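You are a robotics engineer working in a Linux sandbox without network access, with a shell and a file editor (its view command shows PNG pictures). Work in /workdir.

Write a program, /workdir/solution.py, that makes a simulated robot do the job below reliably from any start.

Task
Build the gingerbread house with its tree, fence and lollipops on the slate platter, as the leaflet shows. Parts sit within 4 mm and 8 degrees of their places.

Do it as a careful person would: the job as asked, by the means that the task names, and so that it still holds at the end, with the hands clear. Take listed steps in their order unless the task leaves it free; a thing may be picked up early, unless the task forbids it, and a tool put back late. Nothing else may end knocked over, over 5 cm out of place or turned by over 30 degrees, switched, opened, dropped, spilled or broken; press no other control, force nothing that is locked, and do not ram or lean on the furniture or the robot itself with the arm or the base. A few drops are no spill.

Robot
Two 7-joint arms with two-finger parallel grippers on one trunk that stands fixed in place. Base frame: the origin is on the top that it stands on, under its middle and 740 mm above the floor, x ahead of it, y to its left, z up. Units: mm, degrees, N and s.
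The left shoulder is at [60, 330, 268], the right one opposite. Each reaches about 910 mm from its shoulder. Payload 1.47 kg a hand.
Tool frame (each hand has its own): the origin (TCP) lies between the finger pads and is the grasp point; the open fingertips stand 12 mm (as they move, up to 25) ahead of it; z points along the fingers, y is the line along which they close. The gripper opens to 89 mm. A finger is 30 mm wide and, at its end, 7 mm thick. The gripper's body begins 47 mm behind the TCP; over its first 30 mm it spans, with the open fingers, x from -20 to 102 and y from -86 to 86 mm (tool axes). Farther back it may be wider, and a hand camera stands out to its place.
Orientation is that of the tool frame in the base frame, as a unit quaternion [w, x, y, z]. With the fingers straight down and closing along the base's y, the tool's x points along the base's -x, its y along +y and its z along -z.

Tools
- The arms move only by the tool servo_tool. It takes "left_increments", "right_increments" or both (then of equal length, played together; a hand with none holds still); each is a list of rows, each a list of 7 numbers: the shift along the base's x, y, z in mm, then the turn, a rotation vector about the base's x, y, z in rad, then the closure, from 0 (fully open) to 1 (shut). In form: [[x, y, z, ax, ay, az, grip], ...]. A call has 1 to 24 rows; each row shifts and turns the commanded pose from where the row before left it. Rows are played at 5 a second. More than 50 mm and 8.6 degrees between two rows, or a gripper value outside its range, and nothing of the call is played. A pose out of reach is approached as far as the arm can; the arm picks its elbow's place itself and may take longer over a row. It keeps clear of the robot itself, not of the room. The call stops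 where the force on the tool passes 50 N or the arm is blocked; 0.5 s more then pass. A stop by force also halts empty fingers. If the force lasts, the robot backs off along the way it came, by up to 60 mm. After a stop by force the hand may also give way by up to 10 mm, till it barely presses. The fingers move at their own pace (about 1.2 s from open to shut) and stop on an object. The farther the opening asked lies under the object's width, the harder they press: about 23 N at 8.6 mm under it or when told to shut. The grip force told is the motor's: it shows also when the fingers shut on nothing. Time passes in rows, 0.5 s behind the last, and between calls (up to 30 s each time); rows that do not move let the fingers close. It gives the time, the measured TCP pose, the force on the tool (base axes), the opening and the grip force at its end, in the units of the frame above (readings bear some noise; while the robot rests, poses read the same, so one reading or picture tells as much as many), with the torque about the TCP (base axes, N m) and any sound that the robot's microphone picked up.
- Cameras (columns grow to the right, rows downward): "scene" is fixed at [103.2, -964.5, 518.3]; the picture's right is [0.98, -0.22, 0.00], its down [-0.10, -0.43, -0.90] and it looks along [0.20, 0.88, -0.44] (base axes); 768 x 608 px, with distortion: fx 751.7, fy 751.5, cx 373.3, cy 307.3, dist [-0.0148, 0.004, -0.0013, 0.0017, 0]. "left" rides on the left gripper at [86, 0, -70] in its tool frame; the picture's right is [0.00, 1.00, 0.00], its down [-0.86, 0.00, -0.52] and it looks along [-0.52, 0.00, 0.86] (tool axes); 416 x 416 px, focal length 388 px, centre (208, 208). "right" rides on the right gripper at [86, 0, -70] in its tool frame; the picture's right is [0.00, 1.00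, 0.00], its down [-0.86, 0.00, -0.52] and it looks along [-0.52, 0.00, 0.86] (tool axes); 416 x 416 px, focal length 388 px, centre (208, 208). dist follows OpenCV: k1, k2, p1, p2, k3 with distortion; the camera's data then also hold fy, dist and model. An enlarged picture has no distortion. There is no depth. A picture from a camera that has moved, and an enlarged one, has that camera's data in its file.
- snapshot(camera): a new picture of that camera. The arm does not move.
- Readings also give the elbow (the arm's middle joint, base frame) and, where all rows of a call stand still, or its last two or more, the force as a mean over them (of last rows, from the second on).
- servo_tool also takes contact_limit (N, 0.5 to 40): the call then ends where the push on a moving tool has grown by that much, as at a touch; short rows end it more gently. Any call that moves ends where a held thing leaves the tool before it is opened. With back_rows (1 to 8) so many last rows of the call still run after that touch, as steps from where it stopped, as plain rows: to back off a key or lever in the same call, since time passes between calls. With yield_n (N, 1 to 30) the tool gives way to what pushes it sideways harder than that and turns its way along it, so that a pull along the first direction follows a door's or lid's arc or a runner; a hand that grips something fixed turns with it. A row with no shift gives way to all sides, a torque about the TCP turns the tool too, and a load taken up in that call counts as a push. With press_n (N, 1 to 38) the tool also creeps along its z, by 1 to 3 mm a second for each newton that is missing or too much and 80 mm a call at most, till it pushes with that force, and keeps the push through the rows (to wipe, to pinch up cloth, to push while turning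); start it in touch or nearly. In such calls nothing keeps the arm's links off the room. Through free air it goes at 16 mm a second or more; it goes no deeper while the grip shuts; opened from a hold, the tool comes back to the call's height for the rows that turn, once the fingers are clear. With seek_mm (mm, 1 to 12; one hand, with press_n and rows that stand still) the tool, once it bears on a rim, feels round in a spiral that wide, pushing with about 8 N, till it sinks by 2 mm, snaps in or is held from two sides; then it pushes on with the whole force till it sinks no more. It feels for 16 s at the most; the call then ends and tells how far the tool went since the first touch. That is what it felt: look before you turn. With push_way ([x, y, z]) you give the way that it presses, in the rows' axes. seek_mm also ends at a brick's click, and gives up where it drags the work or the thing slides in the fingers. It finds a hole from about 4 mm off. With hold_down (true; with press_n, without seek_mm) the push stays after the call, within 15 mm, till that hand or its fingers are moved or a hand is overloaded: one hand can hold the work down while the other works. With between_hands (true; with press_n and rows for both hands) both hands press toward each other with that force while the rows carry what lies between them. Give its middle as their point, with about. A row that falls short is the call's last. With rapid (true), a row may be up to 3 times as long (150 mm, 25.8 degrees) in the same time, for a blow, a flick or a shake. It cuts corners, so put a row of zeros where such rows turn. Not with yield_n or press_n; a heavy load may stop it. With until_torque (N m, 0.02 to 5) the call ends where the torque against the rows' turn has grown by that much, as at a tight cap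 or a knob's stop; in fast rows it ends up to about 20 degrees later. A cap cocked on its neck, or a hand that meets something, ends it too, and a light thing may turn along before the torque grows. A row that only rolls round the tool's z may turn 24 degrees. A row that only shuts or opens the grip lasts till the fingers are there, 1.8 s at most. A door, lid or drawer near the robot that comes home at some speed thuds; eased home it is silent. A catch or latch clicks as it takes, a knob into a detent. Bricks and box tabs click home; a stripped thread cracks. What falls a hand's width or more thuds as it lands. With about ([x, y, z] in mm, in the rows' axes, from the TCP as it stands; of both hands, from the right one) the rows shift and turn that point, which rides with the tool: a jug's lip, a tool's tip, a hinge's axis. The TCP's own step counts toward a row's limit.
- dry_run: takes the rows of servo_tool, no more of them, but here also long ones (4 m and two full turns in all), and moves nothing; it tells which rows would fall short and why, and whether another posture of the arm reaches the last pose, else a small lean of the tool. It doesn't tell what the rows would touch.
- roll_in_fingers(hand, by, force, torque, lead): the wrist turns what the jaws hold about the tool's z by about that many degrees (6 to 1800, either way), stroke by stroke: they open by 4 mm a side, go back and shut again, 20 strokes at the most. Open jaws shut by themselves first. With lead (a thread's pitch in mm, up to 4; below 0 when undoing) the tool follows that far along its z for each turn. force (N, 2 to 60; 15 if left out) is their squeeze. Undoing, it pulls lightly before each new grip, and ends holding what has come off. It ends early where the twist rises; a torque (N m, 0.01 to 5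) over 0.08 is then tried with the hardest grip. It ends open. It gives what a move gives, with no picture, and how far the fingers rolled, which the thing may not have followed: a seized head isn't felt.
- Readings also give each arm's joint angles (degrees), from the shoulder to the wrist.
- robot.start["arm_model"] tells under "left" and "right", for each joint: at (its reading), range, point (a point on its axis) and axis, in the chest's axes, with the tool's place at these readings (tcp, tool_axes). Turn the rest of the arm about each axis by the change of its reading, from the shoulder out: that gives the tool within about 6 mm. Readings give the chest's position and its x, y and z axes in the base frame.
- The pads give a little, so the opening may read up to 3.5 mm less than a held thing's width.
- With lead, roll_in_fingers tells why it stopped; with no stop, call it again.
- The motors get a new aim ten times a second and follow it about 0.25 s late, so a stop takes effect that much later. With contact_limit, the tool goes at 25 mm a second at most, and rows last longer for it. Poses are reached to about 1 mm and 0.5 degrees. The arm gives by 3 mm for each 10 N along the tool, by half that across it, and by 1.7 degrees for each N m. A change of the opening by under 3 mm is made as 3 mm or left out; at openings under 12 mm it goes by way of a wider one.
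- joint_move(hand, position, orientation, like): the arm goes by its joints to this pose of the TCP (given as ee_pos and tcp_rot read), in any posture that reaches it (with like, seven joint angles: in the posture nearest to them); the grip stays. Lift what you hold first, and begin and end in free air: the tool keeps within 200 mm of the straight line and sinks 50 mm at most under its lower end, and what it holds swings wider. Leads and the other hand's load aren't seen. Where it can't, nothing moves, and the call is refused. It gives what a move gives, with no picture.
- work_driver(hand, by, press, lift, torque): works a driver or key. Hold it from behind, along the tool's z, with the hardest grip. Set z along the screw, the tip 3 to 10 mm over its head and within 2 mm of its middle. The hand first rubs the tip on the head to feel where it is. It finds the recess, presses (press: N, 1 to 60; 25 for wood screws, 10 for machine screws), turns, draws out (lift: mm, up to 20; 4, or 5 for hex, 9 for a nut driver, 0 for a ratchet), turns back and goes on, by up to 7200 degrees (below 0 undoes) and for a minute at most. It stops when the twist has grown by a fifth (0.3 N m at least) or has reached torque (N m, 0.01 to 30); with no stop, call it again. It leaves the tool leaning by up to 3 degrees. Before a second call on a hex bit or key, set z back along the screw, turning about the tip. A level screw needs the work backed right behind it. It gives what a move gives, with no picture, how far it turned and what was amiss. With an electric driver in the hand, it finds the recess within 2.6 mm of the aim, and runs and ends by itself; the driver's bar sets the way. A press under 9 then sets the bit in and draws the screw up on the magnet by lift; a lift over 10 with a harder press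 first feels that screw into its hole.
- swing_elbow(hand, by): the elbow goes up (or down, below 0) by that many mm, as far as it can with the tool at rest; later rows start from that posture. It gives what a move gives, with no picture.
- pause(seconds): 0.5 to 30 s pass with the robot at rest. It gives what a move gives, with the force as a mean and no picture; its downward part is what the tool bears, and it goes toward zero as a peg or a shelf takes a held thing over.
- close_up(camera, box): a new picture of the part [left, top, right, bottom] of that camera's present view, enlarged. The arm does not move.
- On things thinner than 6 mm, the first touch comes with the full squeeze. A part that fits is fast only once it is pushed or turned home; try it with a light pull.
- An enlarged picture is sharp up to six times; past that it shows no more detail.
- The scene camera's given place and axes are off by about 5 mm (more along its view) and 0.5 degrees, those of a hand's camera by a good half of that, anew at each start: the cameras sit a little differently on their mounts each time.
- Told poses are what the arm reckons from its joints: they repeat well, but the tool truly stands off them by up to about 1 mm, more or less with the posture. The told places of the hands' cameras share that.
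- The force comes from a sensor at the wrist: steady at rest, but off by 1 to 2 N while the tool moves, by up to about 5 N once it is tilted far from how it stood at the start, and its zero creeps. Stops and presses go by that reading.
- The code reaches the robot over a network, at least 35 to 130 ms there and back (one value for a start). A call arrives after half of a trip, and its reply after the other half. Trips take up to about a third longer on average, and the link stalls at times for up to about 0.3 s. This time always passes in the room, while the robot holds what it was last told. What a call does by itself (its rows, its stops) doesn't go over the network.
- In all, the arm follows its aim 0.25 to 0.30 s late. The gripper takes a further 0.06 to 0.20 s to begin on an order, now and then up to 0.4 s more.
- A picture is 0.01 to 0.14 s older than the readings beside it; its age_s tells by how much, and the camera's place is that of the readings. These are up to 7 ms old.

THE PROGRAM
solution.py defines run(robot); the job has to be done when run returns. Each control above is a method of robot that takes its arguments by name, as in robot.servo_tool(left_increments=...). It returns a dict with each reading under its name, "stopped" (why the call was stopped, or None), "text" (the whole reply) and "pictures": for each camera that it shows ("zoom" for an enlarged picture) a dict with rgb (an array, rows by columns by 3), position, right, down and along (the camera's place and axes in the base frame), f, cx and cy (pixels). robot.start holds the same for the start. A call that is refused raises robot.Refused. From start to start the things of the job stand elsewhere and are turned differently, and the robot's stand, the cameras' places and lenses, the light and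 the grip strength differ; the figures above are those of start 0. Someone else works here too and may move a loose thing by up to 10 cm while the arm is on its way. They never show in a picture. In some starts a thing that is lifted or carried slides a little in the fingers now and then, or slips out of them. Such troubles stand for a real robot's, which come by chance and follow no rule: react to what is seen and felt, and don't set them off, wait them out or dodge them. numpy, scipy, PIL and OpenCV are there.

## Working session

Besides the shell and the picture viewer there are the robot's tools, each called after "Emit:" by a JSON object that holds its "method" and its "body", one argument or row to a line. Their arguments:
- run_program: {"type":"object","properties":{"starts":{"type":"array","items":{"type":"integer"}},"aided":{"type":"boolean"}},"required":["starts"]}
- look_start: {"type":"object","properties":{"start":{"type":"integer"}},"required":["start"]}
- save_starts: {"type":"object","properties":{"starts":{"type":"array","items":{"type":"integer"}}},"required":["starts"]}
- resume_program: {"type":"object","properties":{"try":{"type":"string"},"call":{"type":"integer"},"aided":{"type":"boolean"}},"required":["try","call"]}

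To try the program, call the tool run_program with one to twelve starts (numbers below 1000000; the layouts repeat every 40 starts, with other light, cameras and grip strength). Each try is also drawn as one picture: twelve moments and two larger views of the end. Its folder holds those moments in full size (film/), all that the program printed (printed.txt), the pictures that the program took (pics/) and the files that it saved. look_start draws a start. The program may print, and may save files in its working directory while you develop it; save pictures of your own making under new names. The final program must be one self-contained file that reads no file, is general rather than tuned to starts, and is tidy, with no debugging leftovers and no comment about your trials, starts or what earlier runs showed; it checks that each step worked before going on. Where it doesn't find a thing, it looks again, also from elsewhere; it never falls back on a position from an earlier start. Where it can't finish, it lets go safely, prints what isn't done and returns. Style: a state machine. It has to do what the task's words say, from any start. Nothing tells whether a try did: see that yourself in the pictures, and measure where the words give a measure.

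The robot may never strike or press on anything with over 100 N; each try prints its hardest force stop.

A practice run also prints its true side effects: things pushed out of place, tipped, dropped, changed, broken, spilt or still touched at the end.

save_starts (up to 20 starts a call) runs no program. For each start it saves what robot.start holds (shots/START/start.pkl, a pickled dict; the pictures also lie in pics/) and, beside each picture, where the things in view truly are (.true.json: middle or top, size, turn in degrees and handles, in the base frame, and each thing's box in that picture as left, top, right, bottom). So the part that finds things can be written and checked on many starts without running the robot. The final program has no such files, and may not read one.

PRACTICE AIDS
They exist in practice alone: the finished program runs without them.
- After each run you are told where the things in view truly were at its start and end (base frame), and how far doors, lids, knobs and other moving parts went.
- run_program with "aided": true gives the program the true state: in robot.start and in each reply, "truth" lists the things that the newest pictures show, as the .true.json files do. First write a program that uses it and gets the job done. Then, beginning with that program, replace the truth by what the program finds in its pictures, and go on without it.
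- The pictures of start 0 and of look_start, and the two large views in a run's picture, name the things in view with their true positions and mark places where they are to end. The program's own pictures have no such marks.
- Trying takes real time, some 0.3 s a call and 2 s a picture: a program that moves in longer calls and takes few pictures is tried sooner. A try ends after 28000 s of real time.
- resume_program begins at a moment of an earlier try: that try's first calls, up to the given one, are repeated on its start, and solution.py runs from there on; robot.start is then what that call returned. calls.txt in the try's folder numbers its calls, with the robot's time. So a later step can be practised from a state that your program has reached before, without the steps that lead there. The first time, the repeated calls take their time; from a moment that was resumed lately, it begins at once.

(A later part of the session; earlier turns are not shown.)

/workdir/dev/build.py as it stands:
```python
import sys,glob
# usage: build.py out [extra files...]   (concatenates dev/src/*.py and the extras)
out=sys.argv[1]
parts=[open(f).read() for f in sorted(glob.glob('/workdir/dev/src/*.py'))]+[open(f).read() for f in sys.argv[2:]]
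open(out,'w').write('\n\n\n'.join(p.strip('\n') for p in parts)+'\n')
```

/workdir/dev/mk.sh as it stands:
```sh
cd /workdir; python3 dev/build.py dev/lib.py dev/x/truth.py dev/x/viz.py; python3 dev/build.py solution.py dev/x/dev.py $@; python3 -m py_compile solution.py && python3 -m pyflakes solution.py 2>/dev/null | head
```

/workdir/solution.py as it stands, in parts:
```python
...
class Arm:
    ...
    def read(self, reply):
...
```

View /workdir/dev/m1.png

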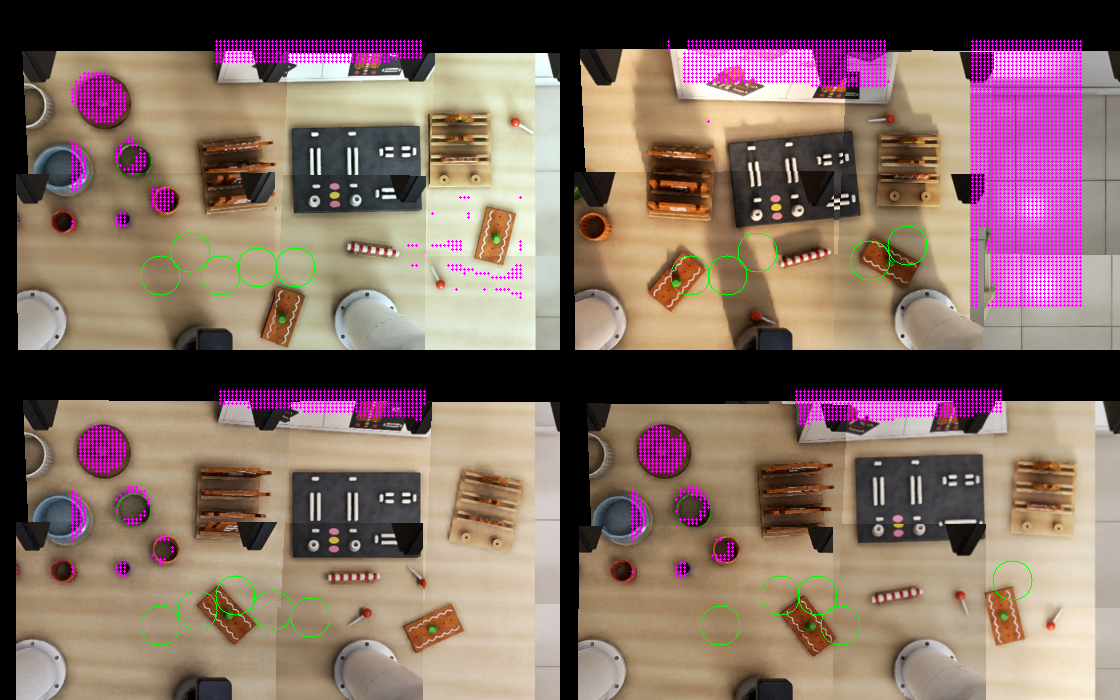

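```bash
cd /workdir && sh dev/mk.sh && python3 -c "import ast;ast.parse(open('solution.py').read())" && wc -l dev/src/*.py solution.py && ls runs | tail -8
```

```text
   101 dev/src/01_geom.py
   248 dev/src/02_parts.py
   207 dev/src/03_arm.py
   169 dev/src/04_scene.py
   121 dev/src/05_rig.py
    98 dev/src/06_view.py
   244 dev/src/07_fit.py
   250 dev/src/08_find.py
   265 dev/src/09_plan.py
   228 dev/src/10_stock.py
   365 dev/src/11_machine.py
  2412 solution.py
  4708 total
030_start4
031_start4
032_start16
032_start2
032_start22
032_start29
034_start29
035_start29
```

```bash
cd /workdir && cat dev/src/11_machine.py
```

```text
# ----------------------------------------------------------------------------- the state machine

BITE = 1.9          # the fingers are asked for this much less than a part's width: a gentle grip
RIM_OFFSET = 2.2    # how far off its hole's axis a lollipop's ball is when the stem just leans on the rim
MAX_SETBACKS = 10   # in one step


class Builder:
    """Each state is a method that returns the next state, or None at the end. A Trouble leads to recover."""

    def __init__(self, robot):
        self.rig = Rig(robot)
        self.table = Table(self.rig)
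        self.step = self.plan = self.suspect = None
        self.watching, self.regrips = False, 0
        self.setbacks = collections.Counter()

    def run(self):
        state = self.survey
        while state is not None:
            try:
                state = state()
            except Trouble as trouble:
                print(f"{self.step.name if self.step else 'looking'}: {trouble}")
                self.setbacks[self.step] += 1
                state = self.recover if self.setbacks[self.step] < MAX_SETBACKS + 4 else self.finish

    # ------------------------------------------------------------------------- states

    def survey(self):
        """Finds the platter, the racks and the loose parts."""
        table = self.table
        views = table.overview(self.setbacks[None])
        if not table.of("platter") and not table.seek(views, [platter_pattern()]):
            raise Trouble("the platter is not in sight")
        behind = table.platter.middle[:2] + [(80, -230), (280, 230)]
        if table.unseen and table.seek(views, [leaflet_pattern()], behind):
            table.unseen = []
        if not all(arm.calibrated for arm in self.rig.arms.values()):
            table.calibrate(views)
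        for kind in PACKING:
            if not table.of(kind) and not table.seek_rack(views, kind):
                raise Trouble(f"the {kind} is not in sight")
        table.seek_lying(views)
        table.clutter = clutter(views, table.things)
        if table.missing():
            table.hunt(1)
        for arm in self.rig.arms.values():
            arm.floor = TALLEST_CLUTTER + 20
        return self.choose

    def choose(self):
        """Plans the first step that isn't done."""
        holder = self.rig.holder
        if not self.undone():
            return self.inspect
        self.step, self.plan = self.step if holder else self.undone()[0], None
        if self.setbacks[self.step] < MAX_SETBACKS:
            self.plan = self.plan_step()
        elif not holder:
            return self.finish
        if self.plan is None and holder:
            self.plan = plan_rest(self.rig, holder, self.table.free_spots(), self.table.obstacles())
        if self.plan is None:
            raise Trouble("no part is in sight and in reach")
        return self.carry if holder else self.approach

    def approach(self):
        """Brings the hand over the part and makes sure of where that is."""
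        rig, table, arm, part = self.rig, self.table, self.plan.arm, self.plan.part
        rig.park(rig.other(arm), table.obstacles())
        rig.jaws(arm, self.plan.grasp.opening)
        rig.travel(arm, self.plan.pick_posture, table.obstacles())
        seen = Thing(part.kind, part.pose)
        doubt = Doubt((3, 3, 0.4), (1, 1, 3))
        if Fit([table.picture(arm)], {seen: doubt}, [t for t in table.things if t is not part]).match[seen] < 0.4:
            raise Trouble("the part is not where it was")
        part.pose = seen.pose
        return self.pick

    def pick(self):
        self.close_on(self.plan)
        self.plan.arm.hold(self.plan.part)
        return self.carry

    def carry(self):
        rig, arm, things = self.rig, self.plan.arm, self.table.obstacles()
        self.lift(arm)
        rig.park(rig.other(arm), things)
        rig.travel(arm, self.plan.place_posture, things)
        self.watching, self.regrips = False, 0
        if self.plan.then:
            return self.hand_over
        return self.align if self.plan.landing.ghost.base else self.set_down

    def hand_over(self):
        """The other hand takes the part, by a grasp with which it can be placed."""
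        rig, table, part, giver, then = self.rig, self.table, self.plan.part, self.plan.arm, self.plan.then
        rig.jaws(then.arm, then.grasp.opening)
        rig.travel(then.arm, then.pick_posture, table.obstacles())
        if not fit_held([table.picture(giver), table.picture(then.arm)], giver, {}, table.things):
            raise Trouble("the part is not seen as expected")
        giver.hold(part)
        if hands_gap(present_grasp(giver), then.grasp)[0] < 4:
            raise Trouble("the part has turned, so that the hands would meet")
        self.close_on(then)
        giver.held = None
        then.arm.hold(part)
        self.plan = then
        self.let_go(giver)
        return self.carry

    def set_down(self):
        """Lays the part on the table, to take it anew."""
        arm, landing = self.plan.arm, self.plan.landing
        self.rig.move(arm, [landing.above(landing.height + 8) @ inverse(arm.grip)], 8)
        self.rig.glide(arm, [landing.above(-1) @ inverse(arm.grip)], 1.5, contact_limit=4)
        self.let_go(arm)
        self.setbacks[self.step] += 1
        return self.choose

    def align(self):
        """Brings the part right over its place."""
        arm, part, landing = self.plan.arm, self.plan.part, self.plan.landing
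        for attempt in range(5):
            self.measure(trust=3 * min(attempt, 1))
            distance, angle = gap(part.pose, landing.above(landing.height))
            if distance < 1.5 and angle < 1.5:
                return self.insert
            self.rig.move(arm, [landing.above(landing.height) @ inverse(arm.grip)], 6)
        raise Trouble("the part does not line up with its place")

    def insert(self):
        """Lets the part down till it touches; a lollipop only till its stem is well in the hole."""
        arm, part, landing = self.plan.arm, self.plan.part, self.plan.landing
        lollipop = part.kind == "lollipop"
        tools = [landing.above(height) @ inverse(arm.grip) for height in (landing.height - 3, 1.5 if lollipop else -3)]
        self.rig.glide(arm, tools, 1.3, contact_limit=4)
        self.measure(trust=10)
        part.pose = moved(part.pose, -max(dot(part.middle - landing.ghost.middle, landing.way), 0) * landing.way)
        distance, angle = misfit(part, landing.ghost.pose)
        if distance > (5 if lollipop else 3) or angle > (11 if lollipop else 6):
            raise Trouble("the part did not go home")
        return self.prop if lollipop else self.release

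    def prop(self):
        """Rests a lollipop's stem against the rim of its hole: let go upright, it would topple and skid askew."""
        arm, part, goal = self.plan.arm, self.plan.part, self.plan.landing.ghost.pose
        side = unit(arm.tool[:3, 1] * (X + Y))
        side *= -1 if dot(side, (part.pose - goal)[:3, 3]) > 0 else 1
        for offset in (0.7 * side + 0.3 * Z, RIM_OFFSET * side - 0.2 * Z):
            for _ in range(4):
                way = (moved(goal, offset) - part.pose)[:3, 3]
                if dot(way, side) < 0.4 and np.linalg.norm(np.cross(way, side)) < 0.9:
                    break
                self.rig.glide(arm, [moved(arm.tool, way)], 0.7)
        self.plan.grasp = Grasp(inverse(frame(arm.tool[:3, :3].T @ goal[:3, :3], arm.grip[:3, 3])), 2 * BALL_RADIUS, 0, 10)
        part.pose = goal
        return self.release

    def regrip(self):
        """Takes a lollipop that has skidded askew by its ball again, where it stands."""
        arm, part = self.plan.arm, self.plan.part
        part.pose = frame(self.plan.landing.ghost.pose[:3, :3], part.pose[:3, 3])
        self.rig.jaws(arm, self.plan.grasp.opening)
        self.close_on(self.plan)
        centred = dot(inverse(self.plan.grasp.tool)[:3, 3] - apply(inverse(arm.tool), part.pose[:3, 3]), Y)
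        part.pose = moved(part.pose, centred * arm.tool[:3, 1])
        arm.hold(part)
        self.regrips += 1
        return self.prop

    def release(self):
        self.plan.part.ride(self.table.platter)
        self.let_go(self.plan.arm)
        return self.check

    def check(self):
        """Makes sure that the part sits in its place; from more sides, where it seems not to."""
        table, arm, part = self.table, self.plan.arm, self.plan.part
        views = [table.picture(arm), table.picture(self.rig.other(arm), part.middle, 95)]
        for azimuth in (-60, 60, None):
            fit = table.refit(views, part, {table.platter: NUDGED})
            if fit.match[part] > GOOD_MATCH and in_place(part, self.goal(self.step)):
                part.step, self.plan = self.step, None
                for each in self.rig.arms.values():
                    each.shunned = []
                return self.choose
            askew = part.kind == "lollipop" and fit.match[part] > GOOD_MATCH and misfit(part, self.goal(self.step))[0] < 8
            if askew and len(views) == 2 and self.regrips < 5:
                return self.regrip
            if azimuth is not None:
                views += table.look(part.middle, 260, azimuth, 45)
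        raise Trouble("the part does not sit right")

    def recover(self):
        """Gets the hands clear after a trouble."""
        rig, table, holder = self.rig, self.table, self.rig.holder
        if self.plan:
            self.suspect = self.plan.part.middle
            self.plan.arm.shunned.append(self.plan.arm.joints)
        self.plan = None
        lost = holder.held if holder and holder.squeeze < SLACK_GRIP else None
        if lost:
            holder.held = None
        for arm in rig.arms.values():
            if arm.held is None and self.room(arm) < TRAVEL_MARGIN - 5:
                self.let_go(arm)
        if lost:
            table.things.remove(lost)
            rig.glide(holder, [moved(holder.tool, max(170 - holder.tool[2, 3], 0) * Z)], 12)
        elif holder:
            self.lift(holder)
        if self.step is None:
            return self.survey if self.setbacks[None] < MAX_SETBACKS else self.finish
        return self.search

    def search(self):
        """Looks again round the spot of the trouble, then all over the table for what is missing."""
        table = self.table
        for arm in self.rig.arms.values():
            if arm.held is None:
                self.rig.park(arm, table.obstacles())
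        if self.suspect is not None:
            table.take_stock(self.suspect)
        if table.missing() and not self.rig.holder:
            table.hunt(self.setbacks[self.step] - 1)
        self.review()
        return self.choose

    def inspect(self):
        """Looks over the finished work."""
        self.suspect = self.table.platter.middle
        self.table.take_stock(self.suspect, 300)
        self.review()
        if self.undone():
            self.step = self.undone()[0]
            raise Trouble("the part is no longer in its place")
        return self.finish

    def finish(self):
        """Puts down what is still held, takes the hands away and reports."""
        for arm in self.rig.arms.values():
            try:
                if arm.held is not None:
                    self.rig.glide(arm, [moved(arm.tool, -arm.tool[2, 3] * Z)], 4, contact_limit=3)
                    self.let_go(arm)
                self.rig.park(arm, self.table.obstacles())
            except Trouble as trouble:
                print(f"leaving: {trouble}")
        print(f"Not done: {', '.join(step.name for step in self.undone())}." if self.undone() else "The house is built.")
        return None

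    # ------------------------------------------------------------------------- what the states share

    def goal(self, step):
        return self.table.platter.pose @ step.pose

    def undone(self):
        return [step for step in STEPS if all(thing.step is not step for thing in self.table.things)]

    def review(self):
        """Notes which parts are in their places, by where they were last seen."""
        for part in self.table.parts():
            part.step = next((s for s in STEPS if s.kind == part.kind and in_place(part, self.goal(s))), None)
            if part.step:
                part.ride(self.table.platter)

    def plan_step(self):
        """A Transfer for the step: straight to the place, else by the other hand or by a spot on the table."""
        rig, table, step, things = self.rig, self.table, self.step, self.table.obstacles()
        landings = [Landing(step.kind, self.goal(step) @ likeness, step.height, table.platter)
                    for likeness in likenesses(step.kind)]
        if rig.holder:
            parts, usual, loose = [rig.holder.held], *[lambda _: [present_grasp(rig.holder)]] * 2
        else:
            parts = [part for part in table.of(step.kind) if part.step is None and not covered(part, things)]
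            parts = [part for part in parts if misfit(part, self.goal(step))[0] < 25] or parts
            usual, loose = grasps, loose_grasps
        planners = [lambda part: plan_transfer(rig, part, usual(part), landings, things)]
        if "biscuit" in MODELS[step.kind].edges:
            if step.kind != "roof" and not rig.holder:
                planners.append(lambda part: plan_transfer(rig, part, face_grasps(part), landings, things))
            planners.append(lambda part: plan_handover(rig, part, loose(part), landings, things))
        if step.kind == "candy stick":
            planners.append(lambda part: plan_transfer(rig, part, loose(part), landings, things))
        if step.kind in ("roof", "candy stick", "lollipop"):
            planners.append(lambda part: plan_relay(rig, part, usual(part) + loose(part), table.free_spots(), landings, things))
        for planner in planners:
            plans = list(filter(None, map(planner, parts)))
            if plans:
                return min(plans, key=lambda plan: plan.cost)
        return None

    def room(self, arm, offset=(0, 0, 0)):
        """The gap between the things and a hand with its load, were it shifted."""
        things = [thing for thing in self.table.things if thing is not arm.held]
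        return room_gap(place_spheres(moved(arm.tool, offset), arm.load()), things).min()

    def lift(self, arm):
        """Raises a held part till it is clear of everything; aslant where something is in the way."""
        options = []
        for slant in (0, 1, 10):
            path = np.arange(0, 130, 10)[:, None] * unit(Z - slant * arm.tool[:3, 2])
            rooms = np.array([self.room(arm, offset) for offset in path])
            end = np.argmax(np.minimum(rooms, TRAVEL_MARGIN))
            options.append((rooms[:end + 1].min() + 0.1 * min(rooms[end], TRAVEL_MARGIN) - min(slant, 1.5) * 2, path[end]))
        offset = max(options, key=lambda option: option[0])[1]
        if offset.any() and self.rig.glide(arm, [moved(arm.tool, offset)], 12):
            raise Trouble("the part is caught")

    def close_on(self, plan):
        """Moves the open fingers round the part and shuts them gently."""
        rig, arm, tool = self.rig, plan.arm, plan.part.pose @ plan.grasp.tool
        rig.move(arm, [tool @ shift(z=15 - APPROACH)])
        rig.glide(arm, [tool], 4, contact_limit=5)
        if gap(arm.tool, tool)[0] > 3:
            raise Trouble("the fingers did not get to the part")
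        for bite in (BITE, BITE + 3):
            rig.jaws(arm, plan.grasp.width - bite)
            if arm.squeeze > 1.5 * SLACK_GRIP:
                return
        raise Trouble("the fingers closed on nothing")

    def let_go(self, arm):
        """Opens the fingers a little and draws them straight back."""
        arm.held = None
        self.rig.jaws(arm, max(arm.opening + 8, 14))
        if self.rig.glide(arm, [arm.tool @ shift(z=-APPROACH)], 12):
            raise Trouble("the hand is caught")

    def watch(self, avoid):
        """Takes the free hand's camera to where it sees the part and its place, not from the avoided eyes' side."""
        table, arm, part, landing = self.table, self.plan.arm, self.plan.part, self.plan.landing
        target = (part.middle + landing.ghost.middle) / 2
        traced = part.model.spheres()[:, :3]
        beads = apply(table.platter.pose, table.platter.model.spheres()[::2, :3]) + 4 * Z
        points = np.vstack([apply(part.pose, traced), apply(landing.above(4), traced[::2]),
                            beads[np.linalg.norm(beads - target, axis=1) < 100]])
        options = []
        for azimuth, elevation, distance in itertools.product(range(-180, 180, 20), (20, 30, 45, 60), (240, 320)):
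            cost = 2 * (1 - abs(dot(heading(azimuth), arm.tool[:3, 1]))) + abs(elevation - 30) / 40 + distance / 400
            cost += sum(5 * ramp(angle_between(heading(azimuth), (target - eye) * (X + Y)), 60, 20) for eye in avoid)
            options.append((cost, aiming(target, distance, azimuth, elevation)))
        sweep = landing.ghost.middle - part.middle
        self.watching = table.visit([self.rig.other(arm)], points, options, sweep) is not None

    def measure(self, trust=0.0):
        """Learns from both hands' cameras how the part sits in the fingers and where its place is."""
        table, arm, part = self.table, self.plan.arm, self.plan.part
        target = (part.middle + self.plan.landing.ghost.middle) / 2
        views, believed, platter = [table.picture(arm)], part.pose, table.platter.pose
        for _ in range(3):
            if not self.watching or len(views) > 1:
                self.watch([view.pose[:3, 3] for view in views[1:]])
            if self.watching:
                views.append(table.picture(self.rig.other(arm), target, 70 if part.kind == "lollipop" else 95))
            if fit_held(views, arm, {table.platter: NUDGED}, table.things, trust):
                return arm.hold(part)
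            part.pose, table.platter.pose = believed, platter
        raise Trouble("the part or the platter is not seen as expected")


def run(robot):
    Builder(robot).run()
```

```bash
cd /workdir && ls runs/035_start29 runs/034_start29; tail -5 runs/035_start29/printed.txt; cat dev/x/dev.py
```

```text
runs/034_start29:
calls.txt
film
film.png
log.pkl
notes.txt
pics
printed.txt
solution.py

runs/035_start29:
calls.txt
dry.pkl
film
film.png
log.pkl
notes.txt
pics
printed.txt
solution.py
right hand would fall short: row 15, 16, 17, 18, 19, 20, 21, 22, 23 (row 15: the arm would meet the robot's body; short by 6.0 mm and 0.0 degrees; no clear posture reaches the last pose from here)
right hand would fall short: row 19, 20, 21, 22, 23 (row 19: the arm would meet the robot's body; short by 6.0 mm and 0.0 degrees; no clear posture reaches the last pose from here)
right hand would fall short: row 14, 15, 16, 17, 18, 19, 20, 21, 22, 23 (row 14: the arm would meet the robot's body; short by 4.0 mm and 0.0 degrees; no clear posture reaches the last pose from here)
right hand would fall short: row 1, 2, 3, 4, 5, 6, 7, 8, 9, 10, 11, 12, 13, 14, 15, 16, 17, 18, 19, 20, 21, 22, 23 (row 1: the arm would meet the robot's body; short by 33.0 mm and 12.0 degrees; no clear posture reaches the last pose from here)
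import pickle, time, sys
class Rec:
    def __init__(s,robot): s._r=robot; s.start=robot.start; s.Refused=robot.Refused; s.calls=[]; s.last=None; s.time=0
    def __getattr__(s,n):
        f=getattr(s._r,n)
        def g(**a):
            try: r=f(**a)
            except s.Refused as e: s.calls.append((n,a,str(e))); note('REFUSED',n,str(e)[:150]); raise
            s.calls.append((n,a,{k:v for k,v in r.items() if k not in('pictures','truth')})); s.last=r; s.time=r.get('time',s.time)
            if r.get('stopped') and 'contact_limit' not in a: note('STOPPED',n,r['stopped'][:150])
            return r
        return g
LOG=[]; FITS=[]; NOTES=[]; B=None
def note(*a): NOTES.append('%4d %4.0f '%(len(B.rig.robot.calls),B.rig.robot.time)+' '.join(str(x) for x in a))
_print=print
def print(*a,**k): note('PRINT',*a); _print(*a,**k)
np.set_printoptions(precision=1,suppress=True,linewidth=200)
_picture=Table.picture
def picture(s,arm,*a,**k):
    v=_picture(s,arm,*a,**k); r=s.rig.robot.last; A=s.rig.arms
    v.i=len(LOG)
    LOG.append(dict(name=B.state+' '+(B.step.name if B.step else ''),side=arm.side,picture=next(iter(r['pictures'].values())),truth=r.get('truth'),call=len(s.rig.robot.calls),
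        tools={k:a.tool for k,a in A.items()},joints={k:a.joints for k,a in A.items()},openings={k:a.opening for k,a in A.items()},corr={k:a.correction for k,a in A.items()},cast={k:a.cast for k,a in A.items()},
        clutter=s.clutter,things=[(t.kind,t.pose.copy(),t.step and t.step.name) for t in s.things],held={k:(None if a.held is None else s.things.index(a.held),a.grip) for k,a in A.items()}))
    return v
Table.picture=picture
_fit=Fit.__init__
def fit_init(s,views,doubts,things,*a,**k):
    before=[t.pose for t in doubts]; _fit(s,views,doubts,things,*a,**k)
    fn=sys._getframe(1).f_code.co_name
    if fn in('settle','best_fit','find_fallen'): s.before=before; return
    logfit(s,before)
def logfit(s,before,tag=''):
    views,doubts=s.views,s.doubts
    FITS.append(dict(state=B.state,views=[v.i for v in views],poses=[v.pose for v in views],things=[(t.kind,t.pose.copy()) for t in s.things],n=len(doubts),before=before,match=list(s.match.values())))
    out=[]
    for t,b in zip(doubts,before):
        ax=doubts[t].axes
        out.append('%s m%.2f/%d %s %s'%(t.kind[:7],s.match[t],s.seen[t],(t.middle-Thing(t.kind,b).middle)@ax,np.degrees(rotation_vector(b,t.pose))@ax) if t.kind!='platter' else 'P m%.2f/%d %s'%(s.match[t],s.seen[t],(t.pose-b)[:2,3]))
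    note('   fit#%d'%(len(FITS)-1),[v.i for v in views][-4:],' | '.join(out),tag)
Fit.__init__=fit_init
_bf=best_fit
def best_fit(views,doubts,things,part,guesses):
    before=[t.pose for t in doubts]; f=_bf(views,doubts,things,part,guesses)
    if B.state not in('search','inspect','survey') or f.seen[part]>40 and (f.match[part]<0.5 or B.state=='inspect'): logfit(f,before,'misfit %.1f %.1f'%misfit(part,B.goal(part.step)) if part.step else '')
    return f
_as=aim_stem
def aim_stem(views,l,ways,things,*a):
    b=l.pose[:3,2].copy(); r=_as(views,l,ways,things,*a)
    if len(ways)<900: note('   stem margin %.1f turned %.1f'%(r,angle_between(b,l.pose[:3,2])))
    return r
_ff=find_fallen
def find_fallen(views,kind,known,region):
    t0=time.process_time(); p=_ff(views,kind,known,region)
    FITS.append(dict(state='fallen',kind=kind,region=region,views=[v.i for v in views],poses=[v.pose for v in views],things=[(t.kind,t.pose.copy()) for t in ([p] if p else [])+known],n=int(p is not None)))
    note('   fallen#%d'%(len(FITS)-1),kind,p and (p.middle,p.pose[:3,1],p.pose[:3,2]),'cpu %.0f'%(time.process_time()-t0)); return p
def wrap(name):
    f=getattr(Builder,name)
    def g(s):
        s.state=name; t0=time.process_time(); plan=s.plan
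        if name in('approach',): note('==',s.step.name,s.plan.arm.side,'cost %.1f'%s.plan.cost,'width %.0f'%s.plan.grasp.width,'HANDOVER' if s.plan.then else '' if s.plan.landing.ghost.base else 'RELAY')
        try: return f(s)
        finally:
            x=''
            if s.plan and name in('pick','hand_over','insert'): a=s.plan.arm; x='open %.1f squeeze %.1f'%(a.opening,a.squeeze)
            if plan and name in('insert','check'): x+=' misfit %.1f %.1f'%misfit(plan.part,plan.landing.ghost.pose)
            if plan and name=='check' and plan.part.kind=='lollipop': x+=' TRUE tilt %s'%[t['tilt'] for t in LOG[-1]['truth'] or [] if 'lolli' in t['name']]
            dt=time.process_time()-t0
            if x or dt>8: note(name,x,'cpu %.0f'%dt)
    g.__name__=name
    setattr(Builder,name,g)
for n in [n for n,f in vars(Builder).items() if callable(f) and f.__code__.co_argcount==1 and n not in('run','measure','undone','review','plan_step')]: wrap(n)
def restore_builder(B,l):
    T=B.table; T.things=[Thing(k,p) for k,p,s in l['things']]; T.unseen=[]
    T.clutter=l.get('clutter',np.zeros((0,3)))
    for t,(k,p,s) in zip(T.things,l['things']):
        t.step=next((x for x in STEPS if x.name==s),None)
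        if t.step: t.ride(T.platter)
        elif k in KIT:
            for rk in PACKING:
                if k in PACKING[rk] and T.of(rk) and np.linalg.norm((p-T.of(rk)[0].pose)[:2,3])<65 and p[2,2]>0.9 and abs(p[2,3]-8)<2: t.ride(T.of(rk)[0])
    for s,a in B.rig.arms.items():
        a.correction,a.calibrated=l['corr'][s],True; a.cast=l['cast'][s] if 'cast' in l else old_cast(B,s); a.closure=1-a.opening/89
        if l['held'][s][0] is not None:
            a.held,a.grip=T.things[l['held'][s][0]],l['held'][s][1]; a.held.ride(None); a.held.pose=a.tool@a.grip; a.closure=1-(a.opening-1.3)/89
    for a in B.rig.arms.values(): a.floor=66
    B.step=next((x for x in STEPS if l['name'].endswith(x.name)),None)
def old_cast(B,side):
    vs=[View(l['picture'],B.rig.arms[side],B.rig.arms.values()) for l in B.D['log'][:6] if l['side']==side]
    return colour_cast(vs)
def truth(name):
    return [t for t in B.rig.robot.last.get('truth') or [] if name in t['name']]
def run(robot):
    global B
    if 'RESUME' in globals():
        D=pickle.load(open('/workdir/runs/%s/log.pkl'%RESUME[0],'rb')); robot.start={**D['start'],**robot.start}
    robot=Rec(robot); B=Builder(robot); B.state=''
    if 'RESUME' in globals(): B.D=D; restore_builder(B,D['log'][RESUME[1]])
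    try: experiment(B) if 'experiment' in globals() else B.run()
    finally:
        open('notes.txt','w').write('\n'.join(NOTES)+'\n')
        pickle.dump(dict(start=robot.start,log=LOG,fits=FITS,calls=robot.calls),open('log.pkl','wb'))
```

Emit:
{"method": "run_program", "body": {
  "starts": [29,16,22,2]
}}

```text
start 29: the program ran to its end; ended at 1367 s after 790 calls; force stops 0; side effects: none; picture: runs/036_start29/film.png
truly, at the start (base frame, mm): slate platter middle [341.0, -68.0, 12.0], turned -84.0 degrees; gingerbread side wall middle [279.0, 159.0, 36.0], turned -94.0 degrees; gingerbread side wall middle [317.0, 157.0, 36.0], turned -94.0 degrees; gingerbread door gable middle [355.0, 154.0, 52.0], turned -94.0 degrees; gingerbread back gable middle [393.0, 152.0, 52.0], turned -94.0 degrees; gingerbread roof panel middle [138.0, 166.0, 11.0], turned 50.0 degrees; gingerbread roof panel middle [177.0, -258.0, 11.0], turned -30.0 degrees; striped candy stick middle [186.0, -84.0, 12.0], turned 15.0 degrees; forked tree biscuit middle [379.0, -296.0, 37.0], turned -91.0 degrees; pointed tree biscuit middle [417.0, -297.0, 45.0], turned -91.0 degrees; fence biscuit middle [341.0, -295.0, 26.0], turned -91.0 degrees; orange lollipop middle [461.0, -242.0, 6.0], turned 3.0 degrees; orange lollipop middle [65.0, -5.0, 6.0], turned 22.0 degrees; gingerbread leaflet middle [593.0, -50.0, 133.0], turned -91.0 degrees; garden biscuit holder middle [360.0, -296.0, 12.0], turned -91.0 degrees; wall biscuit holder middle [336.0, 156.0, 9.0], turned -94.0 degrees
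truly, at the end (base frame, mm): slate platter middle [341.0, -68.0, 12.0], turned -84.0 degrees; gingerbread side wall middle [358.0, -58.0, 40.0], turned -174.0 degrees; gingerbread side wall middle [351.0, 14.0, 40.0], turned -174.0 degrees; gingerbread door gable middle [319.0, -25.0, 56.0], turned -84.0 degrees; gingerbread back gable middle [390.0, -18.0, 56.0], turned -84.0 degrees; gingerbread roof panel middle [352.0, 10.0, 90.0], turned -84.0 degrees; gingerbread roof panel middle [357.0, -53.0, 90.0], turned 96.0 degrees; striped candy stick middle [354.0, -22.0, 107.0], turned -84.0 degrees; forked tree biscuit middle [384.0, -142.0, 41.0], turned -84.0 degrees; pointed tree biscuit middle [383.0, -143.0, 49.0], turned 7.0 degrees; fence biscuit middle [297.0, -148.0, 30.0], turned -85.0 degrees; orange lollipop middle [270.0, 11.0, 38.0], turned 27.0 degrees; orange lollipop middle [278.0, -68.0, 38.0], turned -21.0 degrees; wooden lid middle [445.0, 440.0, 18.0], turned -90.0 degrees; purple biscuit cutter middle [210.0, 400.0, 16.0], turned -90.0 degrees; red biscuit cutter middle [205.0, 515.0, 16.0], turned -44.0 degrees
left lollipop: the part is no longer in its place
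left lollipop: the part is no longer in its place
left lollipop: the part is no longer in its place
left lollipop: the part is no longer in its place
left lollipop: the part is no longer in its place
left lollipop: the part is no longer in its place
left lollipop: the part is no longer in its place
The house is built.

start 16: the program ran to its end; ended at 1150 s after 639 calls; force stops 0; side effects: none; picture: runs/036_start16/film.png
truly, at the start (base frame, mm): slate platter middle [362.0, -122.0, 12.0], turned -93.0 degrees; gingerbread side wall middle [333.0, 96.0, 36.0], turned -78.0 degrees; gingerbread side wall middle [370.0, 104.0, 36.0], turned -78.0 degrees; gingerbread door gable middle [407.0, 113.0, 52.0], turned -78.0 degrees; gingerbread back gable middle [444.0, 121.0, 52.0], turned -78.0 degrees; gingerbread roof panel middle [151.0, 81.0, 11.0], turned -74.0 degrees; gingerbread roof panel middle [226.0, -327.0, 11.0], turned 88.0 degrees; striped candy stick middle [226.0, -173.0, 12.0], turned -16.0 degrees; forked tree biscuit middle [422.0, -344.0, 37.0], turned -84.0 degrees; pointed tree biscuit middle [460.0, -340.0, 45.0], turned -84.0 degrees; fence biscuit middle [384.0, -348.0, 26.0], turned -84.0 degrees; orange lollipop middle [152.0, -140.0, 6.0], turned -12.0 degrees; orange lollipop middle [126.0, -257.0, 6.0], turned -138.0 degrees; gingerbread leaflet middle [610.0, -89.0, 133.0], turned -94.0 degrees; garden biscuit holder middle [403.0, -346.0, 12.0], turned -84.0 degrees; wall biscuit holder middle [388.0, 108.0, 9.0], turned -78.0 degrees
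truly, at the end (base frame, mm): slate platter middle [362.0, -122.0, 12.0], turned -93.0 degrees; gingerbread side wall middle [380.0, -114.0, 40.0], turned -3.0 degrees; gingerbread side wall middle [384.0, -42.0, 40.0], turned 177.0 degrees; gingerbread door gable middle [345.0, -76.0, 56.0], turned -93.0 degrees; gingerbread back gable middle [418.0, -80.0, 56.0], turned -93.0 degrees; gingerbread roof panel middle [386.0, -47.0, 90.0], turned -93.0 degrees; gingerbread roof panel middle [381.0, -110.0, 90.0], turned 87.0 degrees; striped candy stick middle [383.0, -78.0, 107.0], turned -93.0 degrees; forked tree biscuit middle [393.0, -201.0, 41.0], turned -93.0 degrees; pointed tree biscuit middle [394.0, -201.0, 49.0], turned -5.0 degrees; fence biscuit middle [306.0, -193.0, 30.0], turned -93.0 degrees; orange lollipop middle [304.0, -33.0, 38.0], turned 38.0 degrees; orange lollipop middle [297.0, -114.0, 38.0], turned 38.0 degrees; green biscuit cutter middle [380.0, 330.0, 16.0], turned 25.0 degrees; purple biscuit cutter middle [260.0, 350.0, 16.0], turned -90.0 degrees; orange biscuit cutter middle [295.0, 270.0, 16.0], turned -21.0 degrees
right wall: the part did not go home
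right lollipop: the part is no longer in its place
The house is built.

start 22: the program ran to its end; ended at 891 s after 534 calls; force stops 0; side effects: none; picture: runs/036_start22/film.png
truly, at the start (base frame, mm): slate platter middle [361.0, -311.0, 12.0], turned -89.0 degrees; gingerbread side wall middle [294.0, -70.0, 36.0], turned -84.0 degrees; gingerbread side wall middle [332.0, -66.0, 36.0], turned -84.0 degrees; gingerbread door gable middle [370.0, -62.0, 52.0], turned -84.0 degrees; gingerbread back gable middle [408.0, -58.0, 52.0], turned -84.0 degrees; gingerbread roof panel middle [69.0, -164.0, 11.0], turned -109.0 degrees; gingerbread roof panel middle [230.0, -588.0, 11.0], turned -104.0 degrees; striped candy stick middle [201.0, -340.0, 12.0], turned -8.0 degrees; forked tree biscuit middle [420.0, -517.0, 37.0], turned -89.0 degrees; pointed tree biscuit middle [458.0, -517.0, 45.0], turned -89.0 degrees; fence biscuit middle [382.0, -518.0, 26.0], turned -89.0 degrees; orange lollipop middle [148.0, -473.0, 6.0], turned -64.0 degrees; orange lollipop middle [447.0, -641.0, 6.0], turned 153.0 degrees; garden biscuit holder middle [401.0, -517.0, 12.0], turned -89.0 degrees; wall biscuit holder middle [351.0, -64.0, 9.0], turned -84.0 degrees; orange biscuit cutter middle [295.0, 70.0, 16.0], turned -21.0 degrees
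truly, at the end (base frame, mm): slate platter middle [361.0, -311.0, 12.0], turned -89.0 degrees; gingerbread side wall middle [380.0, -302.0, 40.0], turned 1.0 degrees; gingerbread side wall middle [379.0, -230.0, 40.0], turned -179.0 degrees; gingerbread door gable middle [344.0, -266.0, 56.0], turned -89.0 degrees; gingerbread back gable middle [415.0, -264.0, 56.0], turned -89.0 degrees; gingerbread roof panel middle [379.0, -297.0, 90.0], turned -89.0 degrees; gingerbread roof panel middle [379.0, -233.0, 90.0], turned 91.0 degrees; striped candy stick middle [379.0, -265.0, 107.0], turned 91.0 degrees; forked tree biscuit middle [397.0, -388.0, 41.0], turned -89.0 degrees; pointed tree biscuit middle [398.0, -388.0, 49.0], turned 1.0 degrees; fence biscuit middle [311.0, -387.0, 30.0], turned 91.0 degrees; orange lollipop middle [296.0, -307.0, 38.0], turned 164.0 degrees; orange lollipop middle [297.0, -226.0, 38.0], turned 39.0 degrees; teal biscuit cutter middle [390.0, 400.0, 16.0], turned 48.0 degrees; stoneware crock middle [360.0, 265.0, 22.0], turned -90.0 degrees; white biscuit cutter middle [485.0, 335.0, 16.0], turned 71.0 degrees
fence: the part does not line up with its place
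The house is built.

start 2: the program ran to its end; ended at 1131 s after 513 calls; force stops 0; side effects: none; picture: runs/036_start2/film.png
truly, at the start (base frame, mm): slate platter middle [310.0, -47.0, 12.0], turned -91.0 degrees; gingerbread side wall middle [284.0, 198.0, 36.0], turned -90.0 degrees; gingerbread side wall middle [322.0, 198.0, 36.0], turned -90.0 degrees; gingerbread door gable middle [360.0, 198.0, 52.0], turned -90.0 degrees; gingerbread back gable middle [398.0, 199.0, 52.0], turned -90.0 degrees; gingerbread roof panel middle [178.0, 203.0, 11.0], turned 142.0 degrees; gingerbread roof panel middle [136.0, -223.0, 11.0], turned 92.0 degrees; striped candy stick middle [147.0, -97.0, 12.0], turned -11.0 degrees; forked tree biscuit middle [346.0, -286.0, 37.0], turned -94.0 degrees; pointed tree biscuit middle [384.0, -289.0, 45.0], turned -94.0 degrees; fence biscuit middle [308.0, -283.0, 26.0], turned -94.0 degrees; orange lollipop middle [135.0, 46.0, 6.0], turned -77.0 degrees; orange lollipop middle [423.0, -70.0, 6.0], turned 12.0 degrees; gingerbread leaflet middle [580.0, 20.0, 133.0], turned -92.0 degrees; wall biscuit holder middle [341.0, 198.0, 9.0], turned -90.0 degrees; garden biscuit holder middle [327.0, -285.0, 12.0], turned -94.0 degrees
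truly, at the end (base frame, mm): slate platter middle [310.0, -47.0, 12.0], turned -91.0 degrees; gingerbread side wall middle [329.0, -38.0, 40.0], turned 179.0 degrees; gingerbread side wall middle [330.0, 33.0, 40.0], turned 179.0 degrees; gingerbread door gable middle [294.0, -2.0, 56.0], turned -91.0 degrees; gingerbread back gable middle [365.0, -3.0, 56.0], turned -92.0 degrees; gingerbread roof panel middle [330.0, 29.0, 90.0], turned 89.0 degrees; gingerbread roof panel middle [349.0, -202.0, 14.0], turned -15.0 degrees; striped candy stick middle [147.0, -97.0, 12.0], turned -11.0 degrees; forked tree biscuit middle [346.0, -286.0, 37.0], turned -95.0 degrees; pointed tree biscuit middle [384.0, -289.0, 45.0], turned -94.0 degrees; fence biscuit middle [308.0, -283.0, 26.0], turned -94.0 degrees; orange lollipop middle [135.0, 46.0, 6.0], turned -77.0 degrees; orange lollipop middle [423.0, -70.0, 6.0], turned 12.0 degrees; green biscuit cutter middle [330.0, 380.0, 16.0], turned 25.0 degrees; wooden lid middle [445.0, 440.0, 18.0], turned -90.0 degrees; orange biscuit cutter middle [245.0, 320.0, 16.0], turned -21.0 degrees
right roof: the part has left the fingers
right roof: no part is in sight and in reach
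left wall: no part is in sight and in reach
left wall: no part is in sight and in reach
left wall: no part is in sight and in reach
left wall: no part is in sight and in reach
left wall: no part is in sight and in reach
left wall: no part is in sight and in reach
left wall: no part is in sight and in reach
left wall: no part is in sight and in reach
left wall: no part is in sight and in reach
left wall: no part is in sight and in reach
Not done: left wall, right roof, candy stick, forked tree, pointed tree, fence, left lollipop, right lollipop.
```

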